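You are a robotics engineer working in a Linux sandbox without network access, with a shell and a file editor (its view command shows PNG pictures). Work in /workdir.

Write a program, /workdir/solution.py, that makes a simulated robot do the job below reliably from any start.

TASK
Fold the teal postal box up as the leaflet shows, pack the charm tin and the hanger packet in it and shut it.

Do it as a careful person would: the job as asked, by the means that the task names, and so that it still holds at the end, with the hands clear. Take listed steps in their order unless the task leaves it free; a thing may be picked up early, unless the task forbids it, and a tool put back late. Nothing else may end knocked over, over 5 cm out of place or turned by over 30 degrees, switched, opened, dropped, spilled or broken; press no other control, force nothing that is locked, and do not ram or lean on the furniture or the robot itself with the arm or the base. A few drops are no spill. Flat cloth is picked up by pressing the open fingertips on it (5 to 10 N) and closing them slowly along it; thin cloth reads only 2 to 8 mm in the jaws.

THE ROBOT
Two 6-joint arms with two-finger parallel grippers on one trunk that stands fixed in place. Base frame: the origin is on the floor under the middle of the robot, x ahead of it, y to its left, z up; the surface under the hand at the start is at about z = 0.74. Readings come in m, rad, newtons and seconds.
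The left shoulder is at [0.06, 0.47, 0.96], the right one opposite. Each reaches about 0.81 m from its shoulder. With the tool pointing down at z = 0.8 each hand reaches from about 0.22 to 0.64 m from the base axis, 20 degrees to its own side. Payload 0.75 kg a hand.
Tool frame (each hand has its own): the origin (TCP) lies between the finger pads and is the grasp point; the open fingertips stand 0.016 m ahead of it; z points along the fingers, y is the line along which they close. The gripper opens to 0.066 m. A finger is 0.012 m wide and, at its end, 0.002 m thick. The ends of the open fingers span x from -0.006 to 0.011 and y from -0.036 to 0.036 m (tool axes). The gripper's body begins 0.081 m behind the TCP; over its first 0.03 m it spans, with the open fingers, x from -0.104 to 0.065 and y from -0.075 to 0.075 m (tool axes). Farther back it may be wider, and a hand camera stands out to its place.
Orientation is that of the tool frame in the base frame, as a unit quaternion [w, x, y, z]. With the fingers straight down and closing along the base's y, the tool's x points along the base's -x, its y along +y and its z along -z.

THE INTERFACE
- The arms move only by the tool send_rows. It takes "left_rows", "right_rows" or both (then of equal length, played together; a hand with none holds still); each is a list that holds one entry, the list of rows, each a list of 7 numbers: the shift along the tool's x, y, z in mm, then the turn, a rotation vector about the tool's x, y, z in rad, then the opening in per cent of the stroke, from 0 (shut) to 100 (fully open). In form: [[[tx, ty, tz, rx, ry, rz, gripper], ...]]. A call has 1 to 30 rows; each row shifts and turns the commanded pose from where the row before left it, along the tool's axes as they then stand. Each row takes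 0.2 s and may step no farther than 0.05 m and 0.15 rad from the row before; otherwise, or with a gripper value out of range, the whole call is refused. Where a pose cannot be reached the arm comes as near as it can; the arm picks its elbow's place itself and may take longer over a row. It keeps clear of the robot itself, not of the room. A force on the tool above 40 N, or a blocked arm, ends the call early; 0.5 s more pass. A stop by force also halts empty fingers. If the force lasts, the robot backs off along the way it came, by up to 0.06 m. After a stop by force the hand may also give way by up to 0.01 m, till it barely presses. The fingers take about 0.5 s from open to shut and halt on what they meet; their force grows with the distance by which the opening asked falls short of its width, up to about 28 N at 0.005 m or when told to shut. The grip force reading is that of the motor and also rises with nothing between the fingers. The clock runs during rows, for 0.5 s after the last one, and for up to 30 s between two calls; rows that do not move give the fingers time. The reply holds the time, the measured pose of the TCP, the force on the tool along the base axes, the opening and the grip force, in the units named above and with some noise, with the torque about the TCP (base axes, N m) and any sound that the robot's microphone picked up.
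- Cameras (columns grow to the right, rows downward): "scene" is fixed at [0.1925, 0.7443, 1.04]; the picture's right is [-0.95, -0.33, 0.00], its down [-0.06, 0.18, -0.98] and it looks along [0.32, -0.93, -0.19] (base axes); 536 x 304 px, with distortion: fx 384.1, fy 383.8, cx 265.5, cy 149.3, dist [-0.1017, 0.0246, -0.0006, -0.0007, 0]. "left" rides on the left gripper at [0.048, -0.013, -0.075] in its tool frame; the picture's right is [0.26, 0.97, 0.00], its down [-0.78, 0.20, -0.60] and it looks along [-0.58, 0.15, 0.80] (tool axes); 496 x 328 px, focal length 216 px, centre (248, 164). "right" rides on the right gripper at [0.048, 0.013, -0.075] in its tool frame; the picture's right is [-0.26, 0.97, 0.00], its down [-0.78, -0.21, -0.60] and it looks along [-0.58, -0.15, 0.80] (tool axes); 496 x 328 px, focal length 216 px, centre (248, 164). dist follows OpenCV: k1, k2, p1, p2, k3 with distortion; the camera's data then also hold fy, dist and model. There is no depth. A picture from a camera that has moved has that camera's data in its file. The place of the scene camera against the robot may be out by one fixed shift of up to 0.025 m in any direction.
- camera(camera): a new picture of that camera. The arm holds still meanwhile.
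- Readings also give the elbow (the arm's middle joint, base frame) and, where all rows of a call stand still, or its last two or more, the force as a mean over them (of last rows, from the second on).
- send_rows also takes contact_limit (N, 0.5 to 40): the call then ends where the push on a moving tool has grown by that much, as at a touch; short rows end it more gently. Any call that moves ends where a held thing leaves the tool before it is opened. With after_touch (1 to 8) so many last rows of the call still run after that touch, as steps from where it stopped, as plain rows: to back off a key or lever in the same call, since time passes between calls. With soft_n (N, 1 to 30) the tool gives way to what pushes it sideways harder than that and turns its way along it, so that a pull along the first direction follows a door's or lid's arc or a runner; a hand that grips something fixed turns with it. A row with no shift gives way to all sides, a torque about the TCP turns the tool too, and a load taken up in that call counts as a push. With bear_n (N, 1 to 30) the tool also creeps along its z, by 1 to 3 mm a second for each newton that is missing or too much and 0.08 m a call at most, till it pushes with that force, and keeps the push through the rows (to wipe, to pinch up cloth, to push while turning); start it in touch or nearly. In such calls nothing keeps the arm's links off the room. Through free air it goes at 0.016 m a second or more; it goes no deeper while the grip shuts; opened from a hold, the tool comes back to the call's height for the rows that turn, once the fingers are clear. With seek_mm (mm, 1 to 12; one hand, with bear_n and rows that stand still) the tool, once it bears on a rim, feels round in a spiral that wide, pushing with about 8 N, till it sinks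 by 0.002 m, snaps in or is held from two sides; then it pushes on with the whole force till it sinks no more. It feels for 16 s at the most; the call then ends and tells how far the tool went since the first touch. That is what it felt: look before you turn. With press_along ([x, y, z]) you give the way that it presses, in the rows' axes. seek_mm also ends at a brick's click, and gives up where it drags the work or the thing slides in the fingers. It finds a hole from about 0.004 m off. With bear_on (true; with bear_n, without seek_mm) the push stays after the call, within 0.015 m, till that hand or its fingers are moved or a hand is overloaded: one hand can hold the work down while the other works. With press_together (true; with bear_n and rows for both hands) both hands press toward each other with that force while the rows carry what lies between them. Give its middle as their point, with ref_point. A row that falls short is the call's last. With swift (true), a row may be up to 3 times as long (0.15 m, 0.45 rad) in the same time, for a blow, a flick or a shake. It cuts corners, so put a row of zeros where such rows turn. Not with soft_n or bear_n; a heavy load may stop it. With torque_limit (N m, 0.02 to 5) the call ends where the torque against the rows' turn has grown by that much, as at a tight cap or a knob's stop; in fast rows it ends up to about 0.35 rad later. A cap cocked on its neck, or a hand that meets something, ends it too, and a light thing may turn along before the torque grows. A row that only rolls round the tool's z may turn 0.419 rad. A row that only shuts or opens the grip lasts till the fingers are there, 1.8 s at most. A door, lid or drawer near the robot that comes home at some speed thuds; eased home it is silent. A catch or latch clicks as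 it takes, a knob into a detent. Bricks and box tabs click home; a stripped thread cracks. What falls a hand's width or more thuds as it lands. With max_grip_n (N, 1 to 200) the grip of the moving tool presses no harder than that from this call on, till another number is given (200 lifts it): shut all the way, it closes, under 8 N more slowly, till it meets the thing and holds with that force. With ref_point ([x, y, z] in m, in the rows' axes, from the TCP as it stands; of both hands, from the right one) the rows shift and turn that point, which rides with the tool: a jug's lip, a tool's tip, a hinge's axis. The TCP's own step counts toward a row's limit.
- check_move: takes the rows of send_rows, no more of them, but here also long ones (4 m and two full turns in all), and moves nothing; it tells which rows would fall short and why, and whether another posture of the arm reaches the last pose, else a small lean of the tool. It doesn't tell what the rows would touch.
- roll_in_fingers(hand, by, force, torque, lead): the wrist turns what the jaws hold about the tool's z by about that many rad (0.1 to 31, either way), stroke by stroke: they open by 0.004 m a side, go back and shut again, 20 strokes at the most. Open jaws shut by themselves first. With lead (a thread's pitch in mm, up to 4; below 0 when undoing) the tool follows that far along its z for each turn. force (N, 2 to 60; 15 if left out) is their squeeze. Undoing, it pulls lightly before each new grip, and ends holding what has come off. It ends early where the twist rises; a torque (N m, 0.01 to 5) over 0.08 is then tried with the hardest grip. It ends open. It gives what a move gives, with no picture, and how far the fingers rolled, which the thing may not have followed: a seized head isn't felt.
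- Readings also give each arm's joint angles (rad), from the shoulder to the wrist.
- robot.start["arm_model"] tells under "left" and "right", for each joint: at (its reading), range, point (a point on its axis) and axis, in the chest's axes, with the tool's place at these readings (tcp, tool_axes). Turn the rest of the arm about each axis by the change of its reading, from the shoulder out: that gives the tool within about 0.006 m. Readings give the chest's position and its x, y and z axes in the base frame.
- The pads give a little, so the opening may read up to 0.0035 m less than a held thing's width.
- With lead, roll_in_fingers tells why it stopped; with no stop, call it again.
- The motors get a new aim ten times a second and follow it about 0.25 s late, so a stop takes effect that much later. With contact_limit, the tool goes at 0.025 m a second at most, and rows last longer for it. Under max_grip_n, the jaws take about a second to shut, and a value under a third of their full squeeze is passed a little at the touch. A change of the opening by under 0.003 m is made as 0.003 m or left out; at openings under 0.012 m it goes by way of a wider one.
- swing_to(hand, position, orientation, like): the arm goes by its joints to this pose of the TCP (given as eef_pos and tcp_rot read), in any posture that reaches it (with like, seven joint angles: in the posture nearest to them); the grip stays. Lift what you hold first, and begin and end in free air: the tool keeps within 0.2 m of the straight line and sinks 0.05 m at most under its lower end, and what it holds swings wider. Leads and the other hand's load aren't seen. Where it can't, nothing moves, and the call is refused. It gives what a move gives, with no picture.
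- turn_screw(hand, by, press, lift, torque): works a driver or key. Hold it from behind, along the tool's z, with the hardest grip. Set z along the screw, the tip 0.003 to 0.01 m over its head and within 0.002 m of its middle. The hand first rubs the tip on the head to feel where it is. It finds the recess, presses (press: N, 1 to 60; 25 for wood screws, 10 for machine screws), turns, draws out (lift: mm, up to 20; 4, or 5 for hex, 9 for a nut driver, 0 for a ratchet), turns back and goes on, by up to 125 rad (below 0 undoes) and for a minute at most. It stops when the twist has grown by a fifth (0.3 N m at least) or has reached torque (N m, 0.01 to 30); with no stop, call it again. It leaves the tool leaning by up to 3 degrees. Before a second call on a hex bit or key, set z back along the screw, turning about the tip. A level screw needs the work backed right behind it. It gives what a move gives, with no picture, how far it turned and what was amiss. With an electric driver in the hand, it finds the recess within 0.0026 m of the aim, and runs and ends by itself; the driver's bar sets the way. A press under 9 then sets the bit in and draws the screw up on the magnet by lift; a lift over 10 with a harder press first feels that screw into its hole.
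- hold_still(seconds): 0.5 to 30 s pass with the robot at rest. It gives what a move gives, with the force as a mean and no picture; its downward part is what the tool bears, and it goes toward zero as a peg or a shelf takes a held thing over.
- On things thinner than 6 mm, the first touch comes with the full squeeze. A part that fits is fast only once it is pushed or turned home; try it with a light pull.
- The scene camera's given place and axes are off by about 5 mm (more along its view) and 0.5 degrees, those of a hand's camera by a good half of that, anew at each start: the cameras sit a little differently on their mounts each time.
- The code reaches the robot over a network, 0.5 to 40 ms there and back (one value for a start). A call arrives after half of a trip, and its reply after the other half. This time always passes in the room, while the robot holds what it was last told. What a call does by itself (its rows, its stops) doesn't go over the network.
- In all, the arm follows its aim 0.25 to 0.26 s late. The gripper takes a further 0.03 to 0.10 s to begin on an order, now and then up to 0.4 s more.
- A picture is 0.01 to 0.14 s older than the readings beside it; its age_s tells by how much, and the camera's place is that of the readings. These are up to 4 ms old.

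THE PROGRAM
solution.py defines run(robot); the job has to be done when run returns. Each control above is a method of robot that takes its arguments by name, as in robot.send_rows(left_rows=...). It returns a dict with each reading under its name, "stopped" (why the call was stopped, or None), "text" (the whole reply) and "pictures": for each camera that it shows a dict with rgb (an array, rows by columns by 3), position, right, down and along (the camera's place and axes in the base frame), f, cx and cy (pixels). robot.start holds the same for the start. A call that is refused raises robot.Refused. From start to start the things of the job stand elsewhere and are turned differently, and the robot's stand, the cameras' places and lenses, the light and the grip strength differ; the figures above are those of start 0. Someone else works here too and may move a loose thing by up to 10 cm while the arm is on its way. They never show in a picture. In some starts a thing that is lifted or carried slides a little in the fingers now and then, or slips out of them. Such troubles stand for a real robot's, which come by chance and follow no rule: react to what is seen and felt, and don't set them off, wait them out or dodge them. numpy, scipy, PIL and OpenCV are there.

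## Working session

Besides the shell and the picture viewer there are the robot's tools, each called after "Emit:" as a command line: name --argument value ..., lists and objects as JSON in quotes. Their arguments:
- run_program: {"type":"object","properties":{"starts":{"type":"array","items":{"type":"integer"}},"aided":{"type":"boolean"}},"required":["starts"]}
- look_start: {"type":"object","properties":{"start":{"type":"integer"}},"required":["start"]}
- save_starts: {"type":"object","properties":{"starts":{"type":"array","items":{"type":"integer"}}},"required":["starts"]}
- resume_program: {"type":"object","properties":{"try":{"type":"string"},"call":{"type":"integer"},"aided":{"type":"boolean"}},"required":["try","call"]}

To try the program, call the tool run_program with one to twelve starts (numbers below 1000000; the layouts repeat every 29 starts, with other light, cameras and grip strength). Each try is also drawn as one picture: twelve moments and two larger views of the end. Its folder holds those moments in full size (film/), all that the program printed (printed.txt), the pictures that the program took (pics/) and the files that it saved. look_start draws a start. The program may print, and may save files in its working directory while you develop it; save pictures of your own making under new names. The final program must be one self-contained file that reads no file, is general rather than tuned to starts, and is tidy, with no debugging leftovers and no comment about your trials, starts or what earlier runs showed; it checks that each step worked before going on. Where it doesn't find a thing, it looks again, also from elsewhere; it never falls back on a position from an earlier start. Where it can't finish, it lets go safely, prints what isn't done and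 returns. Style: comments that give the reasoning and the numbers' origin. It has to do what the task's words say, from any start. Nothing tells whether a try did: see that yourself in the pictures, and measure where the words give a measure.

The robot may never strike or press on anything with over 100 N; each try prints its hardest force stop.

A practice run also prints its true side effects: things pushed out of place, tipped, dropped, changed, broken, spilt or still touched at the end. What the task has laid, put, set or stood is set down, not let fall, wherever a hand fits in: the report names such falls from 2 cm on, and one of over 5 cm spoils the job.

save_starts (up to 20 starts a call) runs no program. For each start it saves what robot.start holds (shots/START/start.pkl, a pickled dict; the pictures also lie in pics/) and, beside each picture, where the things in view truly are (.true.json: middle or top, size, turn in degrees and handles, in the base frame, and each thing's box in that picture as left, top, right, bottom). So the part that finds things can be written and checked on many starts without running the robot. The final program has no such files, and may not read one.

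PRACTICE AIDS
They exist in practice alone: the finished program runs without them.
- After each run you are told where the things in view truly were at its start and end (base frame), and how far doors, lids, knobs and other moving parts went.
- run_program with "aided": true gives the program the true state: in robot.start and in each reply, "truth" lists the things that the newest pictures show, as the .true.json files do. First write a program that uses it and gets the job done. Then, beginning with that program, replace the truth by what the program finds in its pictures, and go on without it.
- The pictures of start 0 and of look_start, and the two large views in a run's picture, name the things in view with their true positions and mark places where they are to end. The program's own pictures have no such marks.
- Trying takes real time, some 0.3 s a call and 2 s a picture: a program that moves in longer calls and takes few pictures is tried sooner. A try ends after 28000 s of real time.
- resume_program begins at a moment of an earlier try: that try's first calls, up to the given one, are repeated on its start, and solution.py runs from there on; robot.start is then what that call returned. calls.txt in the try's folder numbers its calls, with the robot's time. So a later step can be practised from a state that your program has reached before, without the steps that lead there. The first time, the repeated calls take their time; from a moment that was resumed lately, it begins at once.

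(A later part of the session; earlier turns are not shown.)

```bash
cd /workdir; cat src/f_job.py
```

```text
# ---------------------------------------------------------------- the job
PLACES = {(s * u, v): name + tag * len(name) ** 0 * (name in ("fear", "bear", "wing")) for s, tag in ((1, "R"), (-1, "L"))
          for name, u, v in (("fear", 96, -72), ("bear", 96, 72), ("wing", 87, 150), ("inner", 40, -118),
                             ("flap", 40, 206), ("base", 0, -10), ("back", 0, 80), ("lid", 0, 165))}
DRAG = {h: frame(vec(0.1, SIGN[h] * 0.5, -1), x=vec(-1, -SIGN[h], 0)) for h in HANDS}


class Arc:
    """Poses of the open gripper whose outer finger follows a panel round its crease."""

    def __init__(self, box, name, edge, side, width, lean_along, camera):
        R, t = box.frames()[PANELS[name].parent]
        self.centre, self.out = t + R @ PANELS[name].hinge, R @ PANELS[name].outward
        self.along = np.cross(self.out, Z) * np.sign(np.cross(self.out, Z) @ side)
        self.edge, self.width, self.floor = edge, width, 0.0
        self.upright = rot(np.cross(Z, self.along), lean_along) @ frame(-Z, x=self.along * camera)

    def radial(self, angle):
        return self.out * np.cos(np.radians(angle)) + Z * np.sin(np.radians(angle))

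    def pose(self, angle, radius, lean, along=0.0):
        """The pad's end at this place round the crease, its lowest corner level with the panel's underside."""
        R = rot(np.cross(Z, self.out), lean) @ self.upright
        end = finger(self.width, np.sign(R[:, 1] @ self.out))[:4] @ R.T
        lead = end.mean(0)
        lead = lead + self.out * ((end - lead) @ self.out).min() + Z * (end - lead)[:, 2].min()
        point = self.centre + self.along * along + self.radial(angle) * radius + Z * (self.floor - CARD / 2)
        return point - lead, R


class Job:
    def __init__(self, rig):
        self.rig = rig
        self.box = None

    def orient(self, yaw):
        """Fix which arm works at the lid and which at the front; everything after this is mirror-symmetric."""
        self.flip = 1 if np.cos(yaw) > 0 else -1
        self.lid_hand, self.front_hand = HANDS[::self.flip]
        self.far, self.near = "RL"[::self.flip]

    def at(self, a, v, w):
        return self.box.at(self.flip * a, v, w)

    def dir(self, a, v, w=0):
        return self.box.dir(self.flip * a, v, w)

    def local(self, p):
        return self.box.local(p) * [self.flip, 1, 1]

    def stance(self, lean_a, lean_v, camera):
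        """Fingers down, the wrist leaning by these degrees along a and v, the camera facing this way (a, v)."""
        return frame(-self.dir(np.tan(np.radians(lean_a)), np.tan(np.radians(lean_v)), 1), x=self.dir(*camera))

    def press(self, hand, point, R, width, force):
        """Come down on point, feel its true height and bear on it."""
        rig, arm = self.rig, self.rig.arms[hand]
        drop = lowest(R, width) - lowest_of_tip(R)
        rig.move({hand: tip_pose(point + Z * (drop + 0.005), R)}, 0.012, widths={hand: width})
        rig.settle(hand, tries=1)
        arm.push = -Z * 8
        rig.move({hand: tip_pose(point + Z * drop, R)}, 0.003)
        arm.push = -Z * force
        rig.move({hand: (arm.aim[0] + Z * rig.error(hand)[2], R)}, rows=2)

    def release(self, hand, rise=0.03):
        arm = self.rig.arms[hand]
        arm.push = np.zeros(3)
        self.rig.move({hand: (arm.aim[0] + Z * 0.004, arm.aim[1])}, rows=2)
        self.rig.move({hand: (arm.aim[0] + Z * rise, arm.aim[1])})

    def observe(self, cameras, shift=0.004, yaw=1.5, **creases):
        views = [self.rig.look(c) for c in cameras]
        self.box = self.rig.eyes.fit(views, self.box, spread(shift, yaw, **creases), reaches=(16, 10, 6, 4, 2, 2))
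        return self.box

    def room(self, hand, pose, width=0.0):
        """How much room the arm has in this pose, in m; a joint's margin of 0.1 rad counts as 0.01 m."""
        q = ik(hand, *pose)[0] - self.rig.eyes.offsets(hand)
        asked = fk(hand, q)
        return min(joint_margin(hand, asked) / 10, gap_to_stand(hand_points(asked, width)) - 0.017,
                   gap_to_stand(hand_points(pose, width)))

    def find_flat(self, radius=0.05, turn=30):
        views = [self.rig.look(c) for c in HANDS + ("scene",)]
        for view in views:
            self.rig.eyes.mask(view)
        self.box.x[:6] = search_blank(views, self.box, radius, range(-turn, turn + 1, 3))[1].x[:6]
        self.box = self.rig.eyes.fit(views, self.box, spread(0.01, 3), reaches=(16, 10, 6, 4, 2, 2))

    def plan_slide(self, goal):
        """The two places to bear on that take the blank farthest toward goal, and the poses on the way."""
        change = goal.x - self.box.x
        change[2:5], change[6:] = 0, 0
        change[5] = (change[5] + np.pi) % (2 * np.pi) - np.pi
        count = int(max(np.linalg.norm(change[:2]) / 0.03, abs(change[5]) / 0.17)) + 1
        stages = [self.box.copy() for _ in range(count + 1)]
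        for k, stage in enumerate(stages):
            stage.x += change * k / count
        reach = {}
        flat = self.flat_panels()
        places = [place for place, name in PLACES.items() if name in flat]
        for h, place in product(HANDS, places):
            poses = [(tip_pose(stage.at(*place, 2.8), DRAG[h]), stage) for stage in stages]
            good = [pose[0][0] > 0.28 and self.clearance(h, [(pose, stage)], 0, flat) > 0.003 for pose, stage in poses]
            reach[h, place] = (good + [False]).index(False)
        best = None
        for pair in permutations(places, 2):
            apart = np.array([stage.at(*pair[0], 0) - stage.at(*pair[1], 0) for stage in stages])
            n = min(reach["left", pair[0]], reach["right", pair[1]], (list(apart[:, 1] > 0.07) + [False]).index(False))
            length = np.linalg.norm(apart[0])
            if n > 1 and length > 0.08 and (best is None or n + length > best[0]):
                best = n + length, dict(zip(HANDS, pair)), stages[:n]
        return best[1:]

    def slide(self, goal):
        """Drag the blank toward the pose goal with a finger of each hand bearing on it."""
        rig = self.rig
        places, stages = self.plan_slide(goal)
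        self.withdraw(*HANDS)
        self.approach({h: tip_pose(self.box.at(*places[h], 2.8), DRAG[h]) for h in HANDS}, dict.fromkeys(HANDS, 0.0))
        for h in HANDS:
            self.press(h, self.box.at(*places[h], 2.8), DRAG[h], 0.0, 9)
        tips = {h: self.box.local(tip_of(rig.pose(h))) for h in HANDS}
        for self.box in stages[1:]:
            ways = {h: tip_pose(self.box.at(*tips[h]), DRAG[h]) for h in HANDS}
            for h in HANDS:
                rig.arms[h].push = -Z * 9 + unit(ways[h][0] - rig.arms[h].aim[0]) * 5
            rig.move(ways, 0.006)
        for h in HANDS:
            rig.arms[h].aim = rig.pose(h)[0], DRAG[h]
            self.release(h, 0.09)
        self.find_flat()

    def other(self, hand):
        return HANDS[hand == "left"]

    def clearance(self, hand, stages, width=0.0, touches=(), others=None):
        """The least room over the stages (pose, box): to joint ends, stand, table, box and the other hand's points."""
        least = np.inf
        for pose, box in stages:
            body, fingers = (pose[0] + part @ pose[1].T for part in (BODY_SKIN, finger_skin(width)))
            least = min(least, self.room(hand, pose, width), body[:, 2].min() - TABLE - 0.005)
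            if least > -0.01:
                least = min(least, gap_to_box(body, box) - 0.005, gap_to_box(fingers, box, touches) + 0.002)
            if least > -0.01 and others is not None:
                least = min(least, others.query(np.vstack([body, fingers]))[0].min() - 0.015)
        return least

    def choose(self, options, judge, enough=0.01):
        """The first option that leaves enough room, else the one that leaves most."""
        best = -np.inf, None
        for option in options:
            score = judge(option)
            if score > best[0]:
                best = score, option
            if score >= enough:
                break
        self.chosen(*best)
        return best[1]

    def chosen(self, score, option):
        pass

    def swept(self, stages, width=0.0):
        return cKDTree(np.vstack([hand_points(pose, width) for pose, _ in stages]))

    def withdraw(self, *hands):
        """Straight up out of the box, then toward the arm's own side."""
        rig, ways = self.rig, {}
        for h in hands:
            rig.arms[h].push = np.zeros(3)
            p, R = rig.arms[h].aim
            up = p + Z * max(0, TABLE + 0.08 - p[2])
            ways[h] = [(p + (up - p) * 0.1, R), (up, R), (self.aside(h, up), R)]
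        rig.move(ways)

    def aside(self, hand, p):
        return vec(np.clip(p[0], 0.33, 0.42), -SIGN[hand] * max(0.16, -SIGN[hand] * p[1]), max(p[2], TABLE + 0.12))

    def approach(self, poses, widths):
        """From the arm's own side to just over these poses."""
        rig = self.rig
        rig.travel({h: (self.aside(h, p), R) for h, (p, R) in poses.items()}, widths)
        rig.move({h: (vec(p[0], p[1], max(p[2] + 0.02, TABLE + 0.08)), R) for h, (p, R) in poses.items()})

    def plan_hold(self, hand, places, stages, width):
        """Where and how this hand bears on a flat panel, clear of the box in all its states and of the other hand."""
        own = 1 if hand == self.lid_hand else -1
        boxes, others = [box for _, box in stages], self.swept(stages, width)

        def pose_of(option):
            place, lean_v, lean_a, camera = option
            R = self.stance(lean_a, own * lean_v, (np.sin(np.radians(camera)), own * np.cos(np.radians(camera))))
            return tip_pose(self.at(*place, 2.8), R)

        def judge(option):
            return self.clearance(hand, [(pose_of(option), box) for box in boxes], 0.0, self.flat_panels(), others)

        return pose_of(self.choose(product(places, (35, 25, 45, 15), (0, 15, -15), (-90, 90, 0, -45, 45, 180)), judge))

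    def flat_panels(self):
        frames = self.box.frames()
        return [n for n, (R, t) in frames.items() if (t + PANELS[n].corners @ R.T)[:, 2].max() < TABLE + 0.008]

    def crease(self, name, along=0.0):
        R, t = self.box.frames()[PANELS[name].parent]
        panel = PANELS[name]
        return t + R @ (panel.hinge + panel.axis * along), R @ panel.outward, R @ panel.axis

    def bring(self, x, lid_y, within=0.012):
        """Slide the blank till it lies along y with its floor's middle at x, and lid_y toward the lid's hand."""
        goal = Box(x, self.flip * lid_y, np.pi * (self.flip < 0))
        for _ in range(5):
            turn = (goal.x[5] - self.box.x[5] + np.pi) % (2 * np.pi) - np.pi
            if np.linalg.norm((goal.x - self.box.x)[:2] * [1, 0.5]) < within and abs(turn) < 0.08:
                return
            self.slide(goal)

    def own(self, hand):
        return self.dir(0, 1 if hand == self.lid_hand else -1)

    def hold(self, hand, pose, force):
        self.press(hand, tip_of(pose), pose[1], 0.0, force)

    def prise(self, hand, arc, lean, preload, along, top):
        """Lift a panel by its cut edge with the pad of one finger; False if the finger slips off."""
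        rig, arm, holder = self.rig, self.rig.arms[hand], self.other(hand)
        arc.floor = 0.004
        rig.move({hand: arc.pose(0, arc.edge + 0.008, lean, along)}, 0.012)
        rig.settle(hand, tries=1)
        arc.floor, arm.push = 0.0, -Z * 9
        rig.move({hand: arc.pose(0, arc.edge + 0.008, lean, along)}, 0.002)
        arc.floor = rig.error(hand)[2]
        arm.push = -Z * 8 - arc.out * 12
        rig.move({hand: arc.pose(0, arc.edge, lean, along)}, 0.002)
        rig.bear({hand: -Z * 6 - arc.out * preload, holder: -Z * 24 + arc.out * preload / 2})
        along += rig.error(hand) @ arc.along
        self.note("loaded", [hand])
        angles = np.linspace(0, top, int(np.radians(top) * arc.edge / 0.003) + 2)[1:]
        rig.play({hand: [arc.pose(a, arc.edge, lean + a / 5, along) for a in angles]},
                 pushes={hand: [arc.radial(a + 90) * 3 - arc.radial(a) * preload for a in angles]})
        self.note("lifted", [hand])
        return rig.error(hand) @ arc.out > -0.015

    def let_down(self, hand, arc, angle, lean, along):
        """Take the finger off the lifted edge and back to over the table beyond it."""
        rig = self.rig
        rig.bear({hand: np.zeros(3), self.other(hand): -Z * 18})
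        rig.move({hand: [arc.pose(angle, arc.edge + 0.012, lean, along),
                         arc.pose(angle / 2, arc.edge + 0.014, lean, along)]}, 0.012)

    def open_crease(self, hand, arc, along=0.0, top=33, preloads=(17, 15, 20, 13)):
        for preload in preloads:
            held = self.prise(hand, arc, 5, preload, along, top)
            self.let_down(hand, arc, top, 5, along)
            if held:
                return True
        return False

    def fold_side(self, tag, hand, top=131):
        rig, name, holder = self.rig, "side" + tag, self.other(hand)
        a, v = (1 if tag == self.far else -1), (1 if hand == self.lid_hand else -1)
        marks = (0, 0.047, 5, -0.01), (0, 0.047, 15, 0.015), (90, 0.032, 20, 0.015), (top, 0.032, 20, 0.015)

        def arc_of(option):
            return Arc(self.box, name, 0.039, self.own(hand), 0.06, *option)

        def stages(option):
            return [(arc_of(option).pose(*mark), self.box.copy(**{name: mark[0]})) for mark in marks]

        option = self.choose(product((30, 20, 38), (-1, 1)),
                             lambda o: self.clearance(hand, stages(o), 0.06, self.flat_panels() + [name]), 0.005)
        arc = arc_of(option)
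        hold = self.plan_hold(holder, [(10 * a, -30 * v), (0, -42 * v)], stages(option), 0.06)
        self.approach({hand: arc.pose(*marks[0]), holder: hold}, {hand: arc.width, holder: 0.0})
        self.hold(holder, hold, 20)
        if self.box[name] > 4.5 or self.open_crease(hand, arc, -0.01):
            arc.edge = 0.037
            self.prise(hand, arc, 15, 10, 0.015, 36)
            angles = np.linspace(45, top, 12)
            rig.play({hand: [arc.pose(t, 0.032, 20, 0.015) for t in angles]},
                     pushes={hand: [arc.radial(t + 90) * 4 for t in angles]})
            rig.call("hold_still", seconds=10)
            self.note("over", [hand])
            rig.bear({hand: np.zeros(3), holder: -Z * 10})
            rig.move({hand: [arc.pose(115, 0.045, 20, 0.015), arc.pose(95, 0.055, 20, 0.015)]}, 0.008)
            self.box[name] = 77
        self.withdraw(*HANDS)

    def fold_ear(self, end, tag, top=155):
        rig, name = self.rig, end + tag
        hand = self.front_hand if end == "fear" else self.lid_hand
        holder, a, v = self.other(hand), (1 if tag == self.far else -1), (1 if end == "bear" else -1)
        point = self.flip * a * 86.5, v * (88.5 if end == "bear" else 90.5)

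        def stages(option, first, last, count):
            away, own, camera = np.radians(option)
            out = []
            for angle in np.linspace(first, last, count):
                t = np.radians(np.clip(angle, 0, 130))
                wrist = Z + self.dir(a * np.cos(t), v * np.sin(t)) * np.tan(away) + self.own(hand) * np.tan(own)
                box = self.box.copy(**{name: angle})
                R = frame(-wrist, x=self.dir(np.sin(camera), v * np.cos(camera)))
                out.append((touching(box, name, point, R, 0.0, (-1, 1)), box))
            return out

        first = self.box[name] - 15
        option = self.choose(product((27, 20), (12, 22), (-90 * a, 90 * a, -135 * a, 135 * a, 0, 180)), lambda o: self.clearance(
            hand, stages(o, first, top, 5), 0.0, ["base", "front", "back", name]), 0.004)
        path = stages(option, first, top, 20)
        hold = self.plan_hold(holder, [(-10 * a, -25 * v), (0, -40 * v)], path[::4], 0.0)
        self.approach({hand: path[0][0], holder: hold}, dict.fromkeys(HANDS, 0.0))
        self.hold(holder, hold, 16)
        rig.move({hand: path[0][0]}, 0.012)
        rig.settle(hand, tries=2)
        for part in (path[:7], path[7:13], path[13:]):
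            rig.play({hand: [pose for pose, _ in part]}, pushes={hand: [box.frames()[name][0][:, 2] * 3 for _, box in part]})
            self.note("ear", [hand])
        rig.call("hold_still", seconds=6)
        rig.arms[hand].push = np.zeros(3)
        rig.play({hand: [pose for pose, _ in stages(option, top, 0.57 * top - 15, 8)]})
        self.box[name] = 0.57 * top
        self.withdraw(*HANDS)

    def raise_front(self):
        rig, hand, holder = self.rig, self.front_hand, self.lid_hand

        def arc_of(option):
            return Arc(self.box, "front", 0.0828, X, 0.04, *option)

        def stages(option):
            return [(arc_of(option).pose(t, r, lean), self.box.copy(front=min(t, 90)))
                    for t, r, lean in ((0, 0.09, 5), (0, 0.09, 25), (60, 0.07, 25), (100, 0.07, 25))]

        option = self.choose(product((0, 12, -12), (-1, 1)),
                             lambda o: self.clearance(hand, stages(o), 0.04, ["base", "front", "top", "inner"]), 0.005)
        arc = arc_of(option)
        hold = self.plan_hold(holder, [(0, 30), (0, 40)], stages(option), 0.04)
        self.approach({hand: arc.pose(0, 0.09, 5), holder: hold}, {hand: arc.width, holder: 0.0})
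        self.hold(holder, hold, 20)
        if self.open_crease(hand, arc, top=30, preloads=(12, 10, 15, 12)):
            arc.edge = 0.078
            self.prise(hand, arc, 25, 5, 0.0, 30)
            for angles in (np.linspace(35, 65, 8), np.linspace(70, 100, 8)):
                rig.play({hand: [arc.pose(t, 0.07, 28) for t in angles]}, pushes={hand: [arc.radial(t + 90) * 3 for t in angles]})
                self.note("front", [hand])
            rig.call("hold_still", seconds=6)
            rig.arms[hand].push = np.zeros(3)
            rig.move({hand: [arc.pose(75, 0.075, 28), arc.pose(50, 0.09, 28), arc.pose(50, 0.125, 28)]}, 0.012)
            self.note("free", [hand])

    def straddle(self, roll, front=91):
        """Pose and opening that put the inner finger on the inner wall and the outer one behind the front wall."""
        box = self.box.copy(front=front, top=roll / 2, inner=roll / 2)
        R = self.stance(0, -np.interp(roll, (90, 150), (25, 0)), (-1, 0))
        inner = int(np.sign(R[:, 1] @ self.dir(0, 1)))
        tip = tip_of(touching(box, "inner", (0, -127), R, 0.0, (inner,)))
        wall = self.at(0, -55.6 - np.interp(roll, (75, 100), (5, 0)), 0)
        width = np.clip((tip - wall) @ self.dir(0, 1) / abs(R[:, 1] @ self.dir(0, 1)), 0.0 if roll > 90 else 0.04, STROKE)
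        return tip_pose(tip, R, width, inner), width, box

    def note(self, tag, hands):
        pass
```

```bash
cd /workdir; cat src/c_see.py src/z_dev.py; cat tmp/cal.py tmp/e.py tmp/off.py tmp/vv.py
```

```text
# ---------------------------------------------------------------- pictures
def sample(image, xy):
    return ndimage.map_coordinates(image, [xy[..., 1], xy[..., 0]], order=1, cval=np.nan)


class View:
    """One picture with the readings that belong to it."""

    def __init__(self, camera, picture, reading):
        self.camera = camera
        self.rgb = np.asarray(picture["rgb"])
        self.size = self.rgb.shape[1::-1]
        self.focal = vec(picture["f"], picture.get("fy", picture["f"]))
        self.centre = vec(picture["cx"], picture["cy"])
        self.dist = np.asarray(picture.get("dist", np.zeros(5)), float)
        axes = np.column_stack([picture["right"], picture["down"], picture["along"]])
        self.given = np.array(picture["position"], float), Rotation.from_matrix(axes).as_matrix()
        self.arms = {h: (np.array(reading[h + "_eef_pos"]), from_quat(reading[h + "_tcp_rot"]),
                         np.delete(reading[h + "_joint angles"], 2), reading[h + "_grip_width"]) for h in HANDS}
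        smooth = cv2.GaussianBlur(self.rgb.astype(np.float32), (0, 0), 0.6)
        self.light = smooth.sum(-1)
        self.teal = (smooth[..., 1] + 0.5 * smooth[..., 2] - 1.5 * smooth[..., 0]) / (self.light + 30)
        self.t, self.R = self.given
        self.slip = np.zeros(6)

    def project(self, points, t=None, R=None):
        q = (points - (self.t if t is None else t)) @ (self.R if R is None else R)
        xy = q[..., :2] / np.maximum(q[..., 2:], 1e-3)
        if self.dist.any():
            k1, k2, p1, p2, _ = self.dist
            x, y = xy[..., 0], xy[..., 1]
            r2 = np.minimum(x * x + y * y, 1.5)
            k = 1 + k1 * r2 + k2 * r2 * r2
            xy = np.stack([x * k + 2 * p1 * x * y + p2 * (r2 + 2 * x * x),
                           y * k + p1 * (r2 + 2 * y * y) + 2 * p2 * x * y], -1)
        return xy * self.focal + self.centre

    def rays(self, pixels):
        seen = (np.asarray(pixels, float) - self.centre) / self.focal
        xy = seen
        for _ in range(5 if self.dist.any() else 0):
            r2 = (xy * xy).sum(-1, keepdims=True)
            xy = seen / (1 + self.dist[0] * r2 + self.dist[1] * r2 * r2)
        return np.concatenate([xy, np.ones_like(xy[..., :1])], -1) @ self.R.T

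    def on_plane(self, pixels, z):
        d = self.rays(pixels)
        return self.t + d * ((z - self.t[2]) / np.minimum(d[..., 2:], -1e-6))


def nominal_mount(hand):
    s = -SIGN[hand]
    along = unit(vec(-0.5762, s * 0.153, 0.8028))
    right = vec(s * 0.2563, 0.9666, 0)
    right = unit(right - along * (right @ along))
    return vec(0.048, -s * 0.0125, -0.075), np.column_stack([right, np.cross(along, right), along])


def find_step(image, xy, normal, reach, usable=None, rising=False):
    """Strongest fall of image along each normal within reach px: offset, size, level before and after."""
    ks = np.arange(-reach - 2.0, reach + 2.01, 0.5)
    line = xy[:, None] + normal[:, None] * ks[None, :, None]
    values = sample(image, line) * (-1 if rising else 1)
    if usable is not None:
        values[~(sample(usable, line) > 0.99)] = np.nan
    fall = np.nan_to_num(values[:, :-8] - values[:, 8:])
    j = (fall * (1 - 0.25 * np.abs(ks[4:-4]) / reach)).argmax(1)
    part = np.take_along_axis(values, j[:, None] + np.arange(9), 1)
    size = np.nan_to_num(part[:, 0] - part[:, -1])
    share = np.clip((part - part[:, -1:]) / np.maximum(size, 1e-6)[:, None], 0, 1)
    offset = ks[j] + 0.5 * (share.sum(1) - 0.5)
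    size[np.isnan(offset)] = 0
    return np.nan_to_num(offset), size, np.nan_to_num(part[:, 0]), np.nan_to_num(part[:, -1])


class Eyes:
    """Joint offsets and camera mounts of this start, and the fit of the box model to pictures."""
    ARM = {"left": 0, "right": 12}
    SCENE, COUNT = 24, 30

    def __init__(self):
        self.x = np.zeros(self.COUNT)
        arm = np.r_[np.radians([2, 1, 1, 5, 2, 3]), [0.003] * 3, [0.004] * 3]
        self.info = np.diag(1 / np.r_[arm, arm, [0.015] * 3, [0.008] * 3] ** 2)

    def offsets(self, hand):
        return self.x[self.ARM[hand]:][:6]

    def mount(self, hand):
        t, R = nominal_mount(hand)
        x = self.x[self.ARM[hand] + 6:][:6]
        return t + x[:3], expm(x[3:]) @ R

    def true_pose(self, hand, p, R, q):
        p0, R0 = fk(hand, q)
        p1, R1 = fk(hand, q + self.offsets(hand))
        turn = R1 @ R0.T
        return p1 + turn @ (p - p0), turn @ R

    def place(self, view):
        """Set the view's camera pose; return how it shifts and turns with each unknown (6 x COUNT)."""
        J = np.zeros((6, self.COUNT))
        if view.camera == "scene":
            x = self.x[self.SCENE:]
            t, R = view.given[0] + x[:3], expm(x[3:]) @ view.given[1]
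            J[:, self.SCENE:] = np.eye(6)
        else:
            h, i = view.camera, self.ARM[view.camera]
            p, Rt = self.true_pose(h, *view.arms[h][:3])
            tm, Rm = self.mount(h)
            t, R = p + Rt @ tm, Rt @ Rm
            _, _, axes, points = fk(h, view.arms[h][2] + self.offsets(h), True)
            J[:3, i:i + 6], J[3:, i:i + 6] = np.cross(axes, t - points).T, axes.T
            J[:3, i + 6:i + 9], J[3:, i + 9:i + 12] = Rt, Rt
        view.t, view.R = t + view.slip[:3], expm(view.slip[3:]) @ R
        return J

    def mask(self, view):
        """1 where the picture isn't covered by the robot's own fingers or hands."""
        self.place(view)
        free = np.ones(view.rgb.shape[:2], np.float32)
        for h in HANDS:
            p, R = self.true_pose(h, *view.arms[h][:3])
            parts = [finger(view.arms[h][3], s, True) for s in (-1, 1)]
            if h != view.camera:
                parts += HAND_BODY
            for part in parts:
                if h == view.camera:
                    tm, Rm = self.mount(h)
                    hulls = [view.project(part[k], tm, Rm) for k in (slice(0, 8), slice(4, 12), slice(8, 16))]
                    grow = 3
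                else:
                    world = p + part @ R.T
                    if ((world - view.t) @ view.R[:, 2]).min() < 0.01:
                        continue
                    hulls, grow = [view.project(world)], 5
                for xy in hulls:
                    hull = cv2.convexHull(np.clip(xy, -5000, 5000).round().astype(np.int32))
                    cv2.fillConvexPoly(free, hull, 0)
                    cv2.polylines(free, [hull], True, 0, grow)
        view.free = free

    def fit_mount(self, hand, views):
        """The fingers' dark outline tells where the camera sits on its hand."""
        i = self.ARM[hand] + 6
        prior = np.diag(self.info)[i:i + 6].copy()
        for reach in (16, 10, 6, 4, 3, 3):
            t, R = self.mount(hand)
            rows, errors = [], []
            for view in views:
                bright = np.log(view.light + 30)
                for side in (-1, 1):
                    corners = finger(view.arms[hand][3], side)
                    xy = view.project(corners, t, R)
                    hull = cv2.convexHull(xy.astype(np.float32), returnPoints=False)[:, 0]
                    for a, b in np.sort(np.column_stack([hull, np.roll(hull, -1)])):
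                        if a > 3 or np.linalg.norm(xy[a] - xy[b]) < 5:
                            continue
                        s = np.linspace(0.25, 0.75, 4) if b < 4 else np.linspace(0.03, 0.85, 10)
                        points = corners[a] + np.outer(s, corners[b] - corners[a])
                        n = unit((xy[b] - xy[a])[::-1] * [1, -1])
                        n = np.tile(n * np.sign(n @ (xy[a] - xy.mean(0))), (len(s), 1))
                        at = view.project(points, t, R)
                        rough, size, _, _ = find_step(bright, at, n, reach, rising=True)
                        fine = find_step(view.light, at + n * rough[:, None], n, 1, rising=True)[0]
                        g = pixel_gradient(view, points, n, t, R)
                        rows.append(-np.hstack([g, np.cross(points - t, g)])[size > 0.6])
                        errors.append((rough + fine)[size > 0.6])
            A, e = np.vstack(rows), np.concatenate(errors)
            step = np.zeros(6)
            for _ in range(6):
                w = 1 / (1 + ((e - A @ step) / max(0.5, reach / 5)) ** 2) / len(views) / 0.3
                H = (A.T * w) @ A
                step = np.linalg.solve(H + np.diag(prior), (A.T * w) @ e - prior * self.x[i:i + 6])
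            self.x[i:i + 6] += step
        self.info[i:i + 6, i:i + 6] += H

    def outline(self, view, box, reach):
        """Compare the box's outline with the picture: offsets in px and their derivatives."""
        frames = box.frames()
        Rs = np.array([f[0] for f in frames.values()])[EDGE_PANEL]
        ts = np.array([f[1] for f in frames.values()])[EDGE_PANEL]
        mid = ts + np.einsum("nij,nj->ni", Rs, EDGE_POINT)
        along = np.einsum("nij,nj->ni", Rs, EDGE_ALONG)
        out = np.einsum("nij,nj->ni", Rs, EDGE_OUT)
        across = np.cross(mid - view.t, along)
        across *= np.sign((across * out).sum(1))[:, None]
        across /= np.linalg.norm(across, axis=1)[:, None]
        points = mid + Rs[:, :, 2] * (np.sign((across * Rs[:, :, 2]).sum(1)) * CARD / 2)[:, None]
        depth = (points - view.t) @ view.R[:, 2]
        xy = view.project(points)
        k = np.flatnonzero((depth > 0.02) & (xy > 2).all(1) & (xy < np.array(view.size) - 3).all(1))
        k = k[sample(view.free, xy[k]) > 0.99]
        n = (view.project(points[k] + along[k] * 1e-3) - xy[k])[:, ::-1] * [1, -1]
        n /= np.linalg.norm(n, axis=1)[:, None] + 1e-12
        n *= np.sign(((view.project(points[k] + across[k] * 1e-3) - xy[k]) * n).sum(1))[:, None]
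        clear = np.ones(len(k), bool)
        for gap in (1.0, 3.5):
            clear &= cast(frames, view.t, view.rays(xy[k] + n * gap))[0] < 0
        k, n = k[clear], n[clear]
        offset, size, inside, outside = find_step(view.teal, xy[k], n, reach, view.free)
        good = (size > 0.15) & (inside > 0.1) & (outside < 0.05)
        expected = len(k)
        k, n, offset = k[good], n[good], offset[good]
        g = pixel_gradient(view, points[k], n, view.t, view.R)
        by_camera = -np.hstack([g, np.cross(points[k] - view.t, g)])
        by_box = np.zeros((len(k), len(box.x)))
        by_box[:, :3], by_box[:, 3:6] = g, np.cross(points[k] - box.x[:3], g)
        for j, name in enumerate(HINGES):
            R, t = frames[name]
            lever = points[k] - (t + R @ PANELS[name].hinge)
            by_box[:, 6 + j] = np.cross(lever, g) @ (R @ PANELS[name].axis) * MOVES[EDGE_PANEL[k], j]
        view.edges = xy[k], n, offset, expected
        return offset, by_camera, by_box

    def fit(self, views, box, spread, reaches=(8, 5, 3, 2, 2), slip=(0.0005, 0.0015), learn=False):
        """Fit box (and, with learn, the calibration) to the views; spread: the prior's sigmas for box.x."""
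        start, start_x = box.x.copy(), self.x.copy()
        box = box.copy()
        nb, nc = len(box.x), self.COUNT
        prior = np.zeros((nb + nc + 6 * len(views),) * 2)
        prior[:nb, :nb] = np.diag(1 / np.asarray(spread) ** 2)
        prior[nb:nb + nc, nb:nb + nc] = self.info * (1 if learn else 1e6)
        prior[nb + nc:, nb + nc:] = np.diag(np.tile(np.repeat(1 / np.square(slip), 3), len(views)))
        for view in views:
            self.mask(view)
        for reach in reaches:
            blocks, errors = [], []
            for i, view in enumerate(views):
                J = self.place(view)
                e, by_camera, by_box = self.outline(view, box, reach)
                A = np.zeros((len(e), len(prior)))
                A[:, :nb], A[:, nb:nb + nc] = by_box, by_camera @ J
                A[:, nb + nc + 6 * i:][:, :6] = by_camera
                blocks.append(A)
                errors.append(e)
            A, e = np.vstack(blocks), np.concatenate(errors)
            now = np.concatenate([box.x - start, self.x - start_x] + [view.slip for view in views])
            step = np.zeros(len(prior))
            for scale in np.array([1.5, 1, 0.6, 0.4, 0.3]) * max(reach, 2):
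                w = 1 / (1 + ((e - A @ step) / scale) ** 2) ** 2
                H = (A.T * w) @ A + prior
                step = np.linalg.solve(H, (A.T * w) @ e - prior @ now)
            box.x += step[:nb]
            self.x += step[nb:nb + nc]
            for i, view in enumerate(views):
                view.slip = view.slip + step[nb + nc + 6 * i:][:6]
        cov = np.linalg.inv(H)
        if learn:
            self.info = np.linalg.inv(cov[nb:nb + nc, nb:nb + nc])
        box.sigma = np.sqrt(np.diag(cov)[:nb])
        for view in views:
            self.place(view)
            view.matched = int((np.abs(self.outline(view, box, 2)[0]) < 1.2).sum())
            view.expected = view.edges[3]
        box.match = sum(v.matched for v in views) / max(1, sum(v.expected for v in views))
        return box


def pixel_gradient(view, points, normals, t, R):
    """How many px each point's image moves along its normal for a metre of the point's motion."""
    base = view.project(points, t, R)
    return np.column_stack([((view.project(points + d * 1e-4, t, R) - base) * normals).sum(1) for d in np.eye(3)]) * 1e4


def spread(shift=0.003, yaw=1.0, others=0.01, **creases):
    """Prior sigmas: metres for the place on the table, degrees for yaw and creases."""
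    return np.r_[shift, shift, 1e-4, 1e-3, 1e-3, np.radians([yaw] + [creases.get(n, others) for n in HINGES])]


def search_blank(views, near=None, radius=0.1, turns=range(0, 360, 4), cell=0.004):
    """Lay the flat blank's shape over the pictures, warped onto the table: (score, Box)."""
    centre = vec(0.4, 0) if near is None else near.x[:2]
    half = int((radius + 0.24) / cell)
    grid = np.arange(-half, half + 1) * cell
    gx, gy = np.meshgrid(centre[0] + grid, centre[1] + grid)
    points = np.stack([gx, gy, np.full_like(gx, TABLE + CARD)], -1)
    votes, voters = np.zeros(gx.shape, np.float32), np.zeros(gx.shape, np.float32)
    for view in views:
        xy = view.project(points)
        teal, light = sample(view.teal, xy), sample(view.light, xy)
        known = (sample(view.free, xy) > 0.99) & ((points - view.t) @ view.R[:, 2] > 0.02)
        vote = np.where(known & (teal > 0.17), 1.0, np.where(known & (light > 150), -1.0, 0.0))
        votes += vote
        voters += np.abs(vote)
    evidence = votes / np.maximum(voters, 1)
    size = int(0.24 / cell)
    best = (-np.inf, None)
    flat = [p for n, p in PANELS.items() if near is None or all(abs(near[m]) < 20 for m in lineage(n))]
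    for deg in turns:
        yaw = np.radians(deg) + (0 if near is None else near.x[5])
        shape = np.zeros((2 * size + 1,) * 2, np.float32)
        for panel in flat:
            cv2.fillConvexPoly(shape, ((panel.corners @ rz(yaw).T)[:, :2] / cell * 16 + size * 16).astype(np.int32),
                               1, shift=4)
        _, score, _, (i, j) = cv2.minMaxLoc(cv2.matchTemplate(evidence, shape, cv2.TM_CCORR))
        if score / shape.sum() > best[0]:
            best = score / shape.sum(), Box(gx[0, i + size], gy[j + size, 0], yaw)
    return best


import pickle, time
CHEAT = True
def draw(view, box, scale=2, name=None, gamma=0.8, crop=None):
    im = cv2.resize((255 * (view.rgb[..., ::-1] / 255.) ** gamma).astype('u1'), None, fx=scale, fy=scale, interpolation=cv2.INTER_CUBIC)
    if box is not None:
        fr = box.frames()
        Rs = np.array([f[0] for f in fr.values()])[EDGE_PANEL]; ts = np.array([f[1] for f in fr.values()])[EDGE_PANEL]
        P = ts + np.einsum("nij,nj->ni", Rs, EDGE_POINT)
        vis = cast(fr, view.t, P - view.t)[1] > 1 - 0.006 / np.linalg.norm(P - view.t, axis=1)
        vis &= (P - view.t) @ view.R[:, 2] > 0.01
        for q in view.project(P[vis]): cv2.circle(im, tuple(np.clip((q + .5) * scale, -1e4, 1e4).astype(int)), 1, (0, 0, 255), -1)
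    if name: cv2.imwrite(name, im)
    return im
TRUTH_NAMES = {'right side': 'sideR', 'left side': 'sideL', 'right front ear': 'fearR', 'left front ear': 'fearL', 'right back ear': 'bearR', 'left back ear': 'bearL',
  'front wall': 'front', 'wall top': 'top', 'inner wall': 'inner', 'back wall': 'back', 'lid': 'lid', 'lid flap': 'flap', 'right lid wing': 'wingR', 'left lid wing': 'wingL'}
def truth_box(truth, old=None):
    T = {t['name']: t for t in truth or []}
    b = T.get('teal postal box')
    box = old.copy() if old is not None else Box(0, 0, 0)
    if b:
        box.x[:2] = b['centre'][:2]; box.x[5] = np.radians(b['yaw']); box.tilt = b.get('tilt'); box.z = b['centre'][2]
    box.seen = []
    for k, n in TRUTH_NAMES.items():
        if 'teal postal box ' + k in T: box[n] = T['teal postal box ' + k]['now']; box.seen.append(n)
    return box
import os, copy
np.set_printoptions(precision=1, suppress=True, linewidth=200)
class DevRig(Rig):
    """counts calls, keeps truth, saves checkpoints for resume_program"""
    def __init__(self, robot):
        self.n = 0; self.truth = robot.start.get('truth'); self.views = []; self.tb = None
        Rig.__init__(self, robot)
    def call(self, name, **args):
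        self.n += 1
        r = getattr(self.robot, name)(**args)
        self.truth = r.get('truth', self.truth)
        if self.truth: self.tb = truth_box(self.truth, self.tb)
        if name != 'camera':
            with open('log.pkl', 'ab') as f:
                pickle.dump((self.n, {k: v for k, v in r.items() if k not in ('pictures', 'truth')}, plain(self.arms)), f)
            ex = [l for l in r['text'].split('\n') if not l.startswith(('left_', 'right_', 'chest', 'time_s')) and 'joints allow' not in l and 'stops so far' not in l]
            if ex or r['stopped']: print('  #%d' % self.n, [e[:150] for e in ex])
        return r
    def look(self, camera):
        r = self.call("camera", camera=camera)
        rd = {k: v for k, v in self.reading.items() if k not in ('pictures', 'truth')}
        pickle.dump((camera, r['pictures'][camera], rd, self.eyes.x.copy(), None if self.tb is None else self.tb.x), open('v%04d.pkl' % self.n, 'wb'))
        v = View(camera, r['pictures'][camera], self.reading); v.n = self.n
        return v
    def checkpoint(self, tag, **extra):
        d = {k: v for k, v in self.__dict__.items() if k not in ('robot', 'reading', 'views')}
        pickle.dump((plain(d), plain(extra)), open('ck_%s.pkl' % tag, 'wb'))
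        print('CHECKPOINT', tag, 'call', self.n)
    def restore(self, path):
        d, extra = pickle.load(open('/workdir/runs/' + path, 'rb'))
        self.__dict__.update(unplain(d))
        for a in self.arms.values():
            for k, v in Arm(a.hand).__dict__.items(): a.__dict__.setdefault(k, v)
        return unplain(extra)
def plain(o):
    if isinstance(o, dict): return {k: plain(v) for k, v in o.items()}
    if isinstance(o, (list, tuple)): return type(o)(plain(v) for v in o)
    if type(o).__name__ in globals() and hasattr(o, '__dict__') and not isinstance(o, type): return {'__cls__': type(o).__name__, 'd': plain(o.__dict__)}
    return o
def unplain(o):
    if isinstance(o, dict):
        if '__cls__' in o:
            x = object.__new__(globals()[o['__cls__']]); x.__dict__.update(unplain(o['d'])); return x
        return {k: unplain(v) for k, v in o.items()}
    if isinstance(o, (list, tuple)): return type(o)(unplain(v) for v in o)
    return o
class DevJob(Job):
    def note(self, tag, hands=HANDS):
        g = self.rig; g.look(hands[0]); out = '%-7s#%d' % (tag, g.n)
        for h in hands:
            f = np.array(g.reading[h + '_force']); A = rz(self.box.x[5]) * [self.flip, 1, 1]
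            out += ' %s %s e%s F%s' % ('F' if h == self.front_hand else 'L', self.local(tip_of(g.pose(h))), g.error(h) @ A * 1e3, (g.force(h) @ A).round().astype(int))
        print(out, delta(g))
    def observe(self, cameras, *a, **k):
        b = Job.observe(self, cameras, *a, **k)
        print('  seen #%d' % self.rig.n, b, 'm%.2f' % b.match, '| true', self.rig.tb, getattr(self.rig.tb, 'tilt', ''))
        return b
    def find_flat(self, *a, **k):
        if CHEAT: return self.cheat()
        Job.find_flat(self, *a, **k)
        print('  found #%d' % self.rig.n, self.box, 'm%.2f' % self.box.match, '| true', self.rig.tb)
    def chosen(self, score, option):
        print('  chose', option, '%.3f' % score)
    def cheat(self):
        self.peek('cheat', ('left', 'right', 'scene')); self.box.x[5:] = self.rig.tb.x[5:]; self.box.x[:2] = self.rig.tb.x[:2] + [0.0018, -0.002]
    def peek(self, tag, cams=('scene',)):
        for c in cams: self.rig.look(c)
        print('  %s #%d' % (tag, self.rig.n), delta(self.rig))
    def save(self, tag):
        self.rig.checkpoint(tag, **{k: v for k, v in self.__dict__.items() if k != 'rig'})
def resume(robot, path):
    g = DevRig(robot); j = DevJob(g); j.__dict__.update(g.restore(path))
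    return g, j
def delta(g):
    """what changed in the truth since it was last printed"""
    b = g.tb
    if b is None: return ''
    old = getattr(g, 'said', Box(0, 0, 0)); out = ''
    if np.abs(b.x[:2] - old.x[:2]).max() > 0.0015 or abs(np.sin(b.x[5] - old.x[5])) > 0.02: out = '(%.3f %.3f %.0f) ' % (*b.x[:2], np.degrees(b.x[5])); old.x[:6] = b.x[:6]
    for n in HINGES:
        if abs(b[n] - old[n]) > 1.2: out += '%s=%.0f ' % (n, b[n]); old[n] = b[n]
    g.said = old
    return out + ('tilt%s' % b.tilt if getattr(b, 'tilt', 0) else '')
PARK={'left':(vec(0.3,0.33,1.0),DOWN),'right':(vec(0.3,-0.33,1.0),DOWN)}
def devcal(g):
    tb=truth_box(g.truth)
    c=tb.at(0,30,0)
    rng=np.random.default_rng(0)
    g.move(PARK);vs=[]
    for h in HANDS:
        s=-SIGN[h];k=0;own=[]
        while k<8:
            z=unit(vec(rng.uniform(-0.4,0.6),-s*rng.uniform(-0.1,0.9),-1))
            R=frame(z,x=rot(Z,-s*rng.uniform(-20,110))@-X)
            tgt=c+vec(*rng.uniform(-0.06,0.06,2),0)
            p=tgt-R@unit(vec(-0.25,0,1))*rng.uniform(0.16,0.28)-R@vec(0.048,0,-0.075)
            q,d=ik(h,p,R)
            if d>0.575 or p[2]<0.82 or q[4]>2.0 or q[4]<0.4 or p[0]<0.25 or p[0]>0.45 or abs(q[5])>2.7: continue
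            k+=1
            g.move({h:(p,R)},widths={h:0.035 if k in (3,4) else 0.066},rows=3);own.append(g.look(h))
        g.move({h:PARK[h]})
        g.eyes.fit_mount(h,own[:5]);vs+=own
    vs.append(g.look('scene'))
    b=g.eyes.fit(vs,tb,spread(.01,3),reaches=(25,18,12,8,5,3,2,2),learn=True)
    print(b,b.match,tb,[v.matched*10//v.expected for v in vs])
    for h in HANDS: g.arms[h].aim=g.eyes.true_pose(h,*fk(h,g.arms[h].q),g.arms[h].q)
    return b
def lean(b,u,v,w,x=None,y=None):
    return frame(b.dir(u,v,w),x=None if x is None else b.dir(*x),y=None if y is None else b.dir(*y))
def rep(g,b,h,tag='',side=0):
    print('%-8s#%d'%(tag,g.n),h[0],'tip',b.local(tip_of(g.pose(h),g.width(h),side)),'err',g.error(h)@rz(b.x[5])*1e3,'F',np.array(g.reading[h+'_force'])@rz(b.x[5]),g.tb,getattr(g.tb,'tilt',''))
def touch(g,b,h,u,v,R,width=0,side=0,z0=8):
    g.move({h:tip_pose(b.at(u,v,z0),R,width,side)},step=0.006);g.settle(h,tries=2)
    z=z0;last=None
    while z>-4:
        z-=1.5
        g.move({h:tip_pose(b.at(u,v,z),R,width,side)})
        now=b.local(tip_of(g.pose(h),g.width(h),side))[2]
        if last is not None and last-now<0.4 and now-z>1.0: break
        last=now
    return now
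def run(robot):
    g,j=resume(robot,'029_start10/ck_ears.pkl')
    for h in HANDS: g.arms[h].lags=Arm(h).lags;g.arms[h].turn_trim*=0
    j.raise_front();j.cheat();j.save('front')
    h=j.front_hand;b=j.box;r0=b['top']+b['inner']
    st=[j.straddle(r0,b['front']-15),j.straddle(r0,b['front']+15),j.straddle(max(r0,40),88)]+[j.straddle(r) for r in (60,75,90,105,120,135,150,165,180)]
    print([round(1e3*j.clearance(h,[(p,bx)],w,['inner','front','top'])) for p,w,bx in st],[round(w*1e3) for p,w,bx in st])
    p=st[0][0];g.move({h:[(p[0]+Z*0.06,p[1]),p]},widths={h:st[0][1]})
    for p,w,bx in st[1:]:
        g.arms[h].push=bx.frames()['inner'][0][:,2]*3*(w>0.035)
        g.move({h:p},0.004,widths={h:w});j.note('r%.0f'%(bx['top']*2),[h]);g.look('scene')
    g.grip(h,0.0);j.note('shut',[h]);print(g.width(h))
    g.grip(h,0.03);j.note('open',[h])
    j.withdraw(*HANDS);j.cheat();j.save('rolled')
import sys;sys.path.insert(0,'/workdir')
from solution import *
class Fake: pass
def offline(path):
    g=object.__new__(DevRig);j=DevJob(g);j.__dict__.update(g.restore(path));return g,j
"""vv.py run n1 n2 ... [-c cols] [-s scale] [-crop x0 y0 x1 y1] [-m] [-g gamma]: montage of saved views (with -m the model drawn)"""
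import sys,pickle; sys.path.insert(0,'/workdir')
from solution import *
import glob
a=sys.argv[1:]
def opt(k,n,d):
    if k in a:
        i=a.index(k);v=[float(x) for x in a[i+1:i+1+n]];del a[i:i+1+n];return v if n!=1 else v[0]
    return d
cols=int(opt('-c',1,2));sc=opt('-s',1,1.3);crop=opt('-crop',4,None);m=opt('-m',0,None) is not None;gm=opt('-g',1,0.7)
d=glob.glob('/workdir/runs/%03d_*'%int(a[0]))[0] if a[0].isdigit() else '/workdir/runs/'+a[0]
ims=[]
for n in a[1:]:
    cam,pic,rd,ex,tb=pickle.load(open(d+'/v%04d.pkl'%int(n),'rb'))[:5]
    v=View(cam,pic,rd);E=Eyes();E.x=ex;E.place(v);b=None
    if m and tb is not None: b=Box(0,0,0);b.x=tb
    im=draw(v,b,sc,gamma=gm)
    if crop: im=im[int(crop[1]*sc):int(crop[3]*sc),int(crop[0]*sc):int(crop[2]*sc)].copy()
    cv2.putText(im,n+cam[0],(3,14),0,0.5,(0,255,255),1);ims.append(im)
H=max(i.shape[0] for i in ims);W=max(i.shape[1] for i in ims)
out=np.zeros((H*((len(ims)+cols-1)//cols),W*min(cols,len(ims)),3),'u1')
for k,i in enumerate(ims): out[k//cols*H:,k%cols*W:][:i.shape[0],:i.shape[1]]=i
cv2.imwrite('/workdir/tmp/m.png',out)
```

View /workdir/start0/pics/000_scene.png

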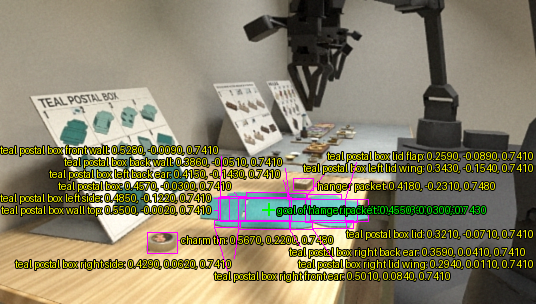

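```bash
cd /workdir; ls runs; ls runs/030_start10; cat runs/030_start10/printed.txt | tail -60
```

```text
003_start0
004_start1
005_start10
005_start2
005_start6
006_start2
007_start10
007_start2
008_start10
009_start10
010_start10
011_start10
012_start10
013_start10
014_start10
015_start10
016_start10
017_start10
018_start10
019_start10
020_start10
021_start10
022_start10
023_start10
024_start10
025_start10
026_start10
027_start10
028_start10
029_start10
030_start10
calls.txt
ck_front.pkl
ck_rolled.pkl
film
film.png
log.pkl
pics
printed.txt
solution.py
v0359.pkl
v0361.pkl
v0369.pkl
v0371.pkl
v0379.pkl
v0381.pkl
v0383.pkl
v0385.pkl
v0388.pkl
v0389.pkl
v0390.pkl
v0391.pkl
v0394.pkl
v0395.pkl
v0397.pkl
v0398.pkl
v0400.pkl
v0401.pkl
v0403.pkl
v0404.pkl
v0406.pkl
v0407.pkl
v0409.pkl
v0410.pkl
v0412.pkl
v0413.pkl
v0415.pkl
v0416.pkl
v0418.pkl
v0419.pkl
v0421.pkl
v0422.pkl
v0424.pkl
v0425.pkl
v0427.pkl
v0429.pkl
v0431.pkl
v0432.pkl
v0433.pkl
  chose (0, -1) 0.035
  chose ((0, 30), 35, 0, -90) 0.010
loaded #359 F [  -1.7 -118.6    3.8] e[-1.2 -1.9  0.4] F[  3  15 -10] (0.374 0.003 179) 
lifted #361 F [-15.7 -83.9  54.1] e[-14.1  21.7   6.7] F[ 2  2 -5] top=15 
loaded #369 F [   1.5 -117.1    3.8] e[ 1.8 -0.5  0.1] F[-1  9 -5] top=12 
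lifted #371 F [ -3.9 -90.6  54.7] e[-5.7 14.9  7.2] F[-1  3 -5] front=22 top=37 inner=10 
loaded #379 F [  -3.6 -106.5   11.1] e[-3.5  7.3  0.2] F[-2 -2  0] front=6 top=17 inner=2 
lifted #381 F [ -4.9 -95.6  59.7] e[-1.5  8.6  7.5] F[ 1  3 -5] front=25 top=29 inner=6 
front  #383 F [  2.2 -64.9  78. ] e[2.2 1.  2.5] F[-1  2  0] front=48 top=37 inner=10 
front  #385 F [  1.7 -23.   81.9] e[1.7 1.1 0.8] F[-2  0  1] front=85 top=33 
free   #388 F [   2.7 -114.9  115.7] e[2.5 1.7 7.9] F[ 2  4 -9] front=49 top=18 inner=2 
  cheat #391 
CHECKPOINT front call 391
[40, 47, 42, 37, 33, 28, 25, 23, 20, 18, 14, 12] [40, 40, 40, 40, 41, 40, 36, 33, 28, 23, 17, 10]
r20    #394 F [  0.7 -94.   68.5] e[0.6 4.6 7.7] F[ 2  5 -8] front=66 
r40    #397 F [ -0.6 -57.6  58.3] e[-0.6 -0.6 -3. ] F[-2  0  2] front=94 top=24 inner=4 fearR=102 fearL=102 
r60    #400 F [ -0.5 -46.9  51.2] e[-0.5 -1.7 -1. ] F[ 1  3 -3] front=98 top=37 inner=9 fearR=118 fearL=114 
r75    #403 F [ -0.4 -42.   46. ] e[-0.4  0.   1.1] F[ 1  3 -5] front=100 top=45 inner=12 sideR=70 fearR=128 fearL=124 
r90    #406 F [  0.  -39.5  42.7] e[0.  0.1 5.2] F[  4   6 -12] front=101 top=48 inner=15 fearR=134 sideL=71 fearL=131 
r105   #409 F [  0.3 -37.   44.2] e[ 0.2  1.4 11.7] F[  8  10 -21] inner=17 fearL=134 
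r120   #412 F [  0.8 -34.8  45.7] e[ 0.6  4.5 18.4] F[  9  12 -24] top=50 inner=18 fearR=138 sideL=72 fearL=136 
  #414 ['stopped in row 2 (left hand): the force on the tool passed its limit at 40 N (the readings are from after the stop); the commanded pose is now the mea']
r135   #415 F [  0.5 -32.7  47.1] e[0. 0. 0.] F[0 0 0] (0.376 0.002 179) top=51 sideR=71 fearR=139 fearL=138 
  #417 ['stopped in row 8 (left hand): the force on the tool passed its limit at 40 N (the readings are from after the stop); the commanded pose is now the mea']
r150   #418 F [  2.  -28.5  47.6] e[0. 0. 0.] F[0 0 0] top=54 sideR=73 fearR=142 sideL=74 fearL=141 
r165   #421 F [  2.  -26.1  47.1] e[ 1.3 20.1 32.1] F[  3  -1 -26] top=56 sideR=75 sideL=75 fearL=143 
r180   #424 F [  1.7 -25.3  47.1] e[ 1.  24.3 34.1] F[  1  -5 -25] front=99 top=59 inner=16 
shut   #427 F [  1.5 -25.5  47.3] e[ 0.7 24.1 34.2] F[  1  -4 -25] front=97 top=62 fearR=141 fearL=141 
0.0
open   #429 F [  1.6 -27.1  47.9] e[ 0.8 22.4 34.9] F[  3  -2 -28] front=79 top=83 inner=11 sideR=77 fearR=127 sideL=77 fearL=127 
  cheat #433 (0.376 0.000 178) front=54 top=39 inner=6 fearR=96 sideL=75 fearL=92 
CHECKPOINT rolled call 433
```

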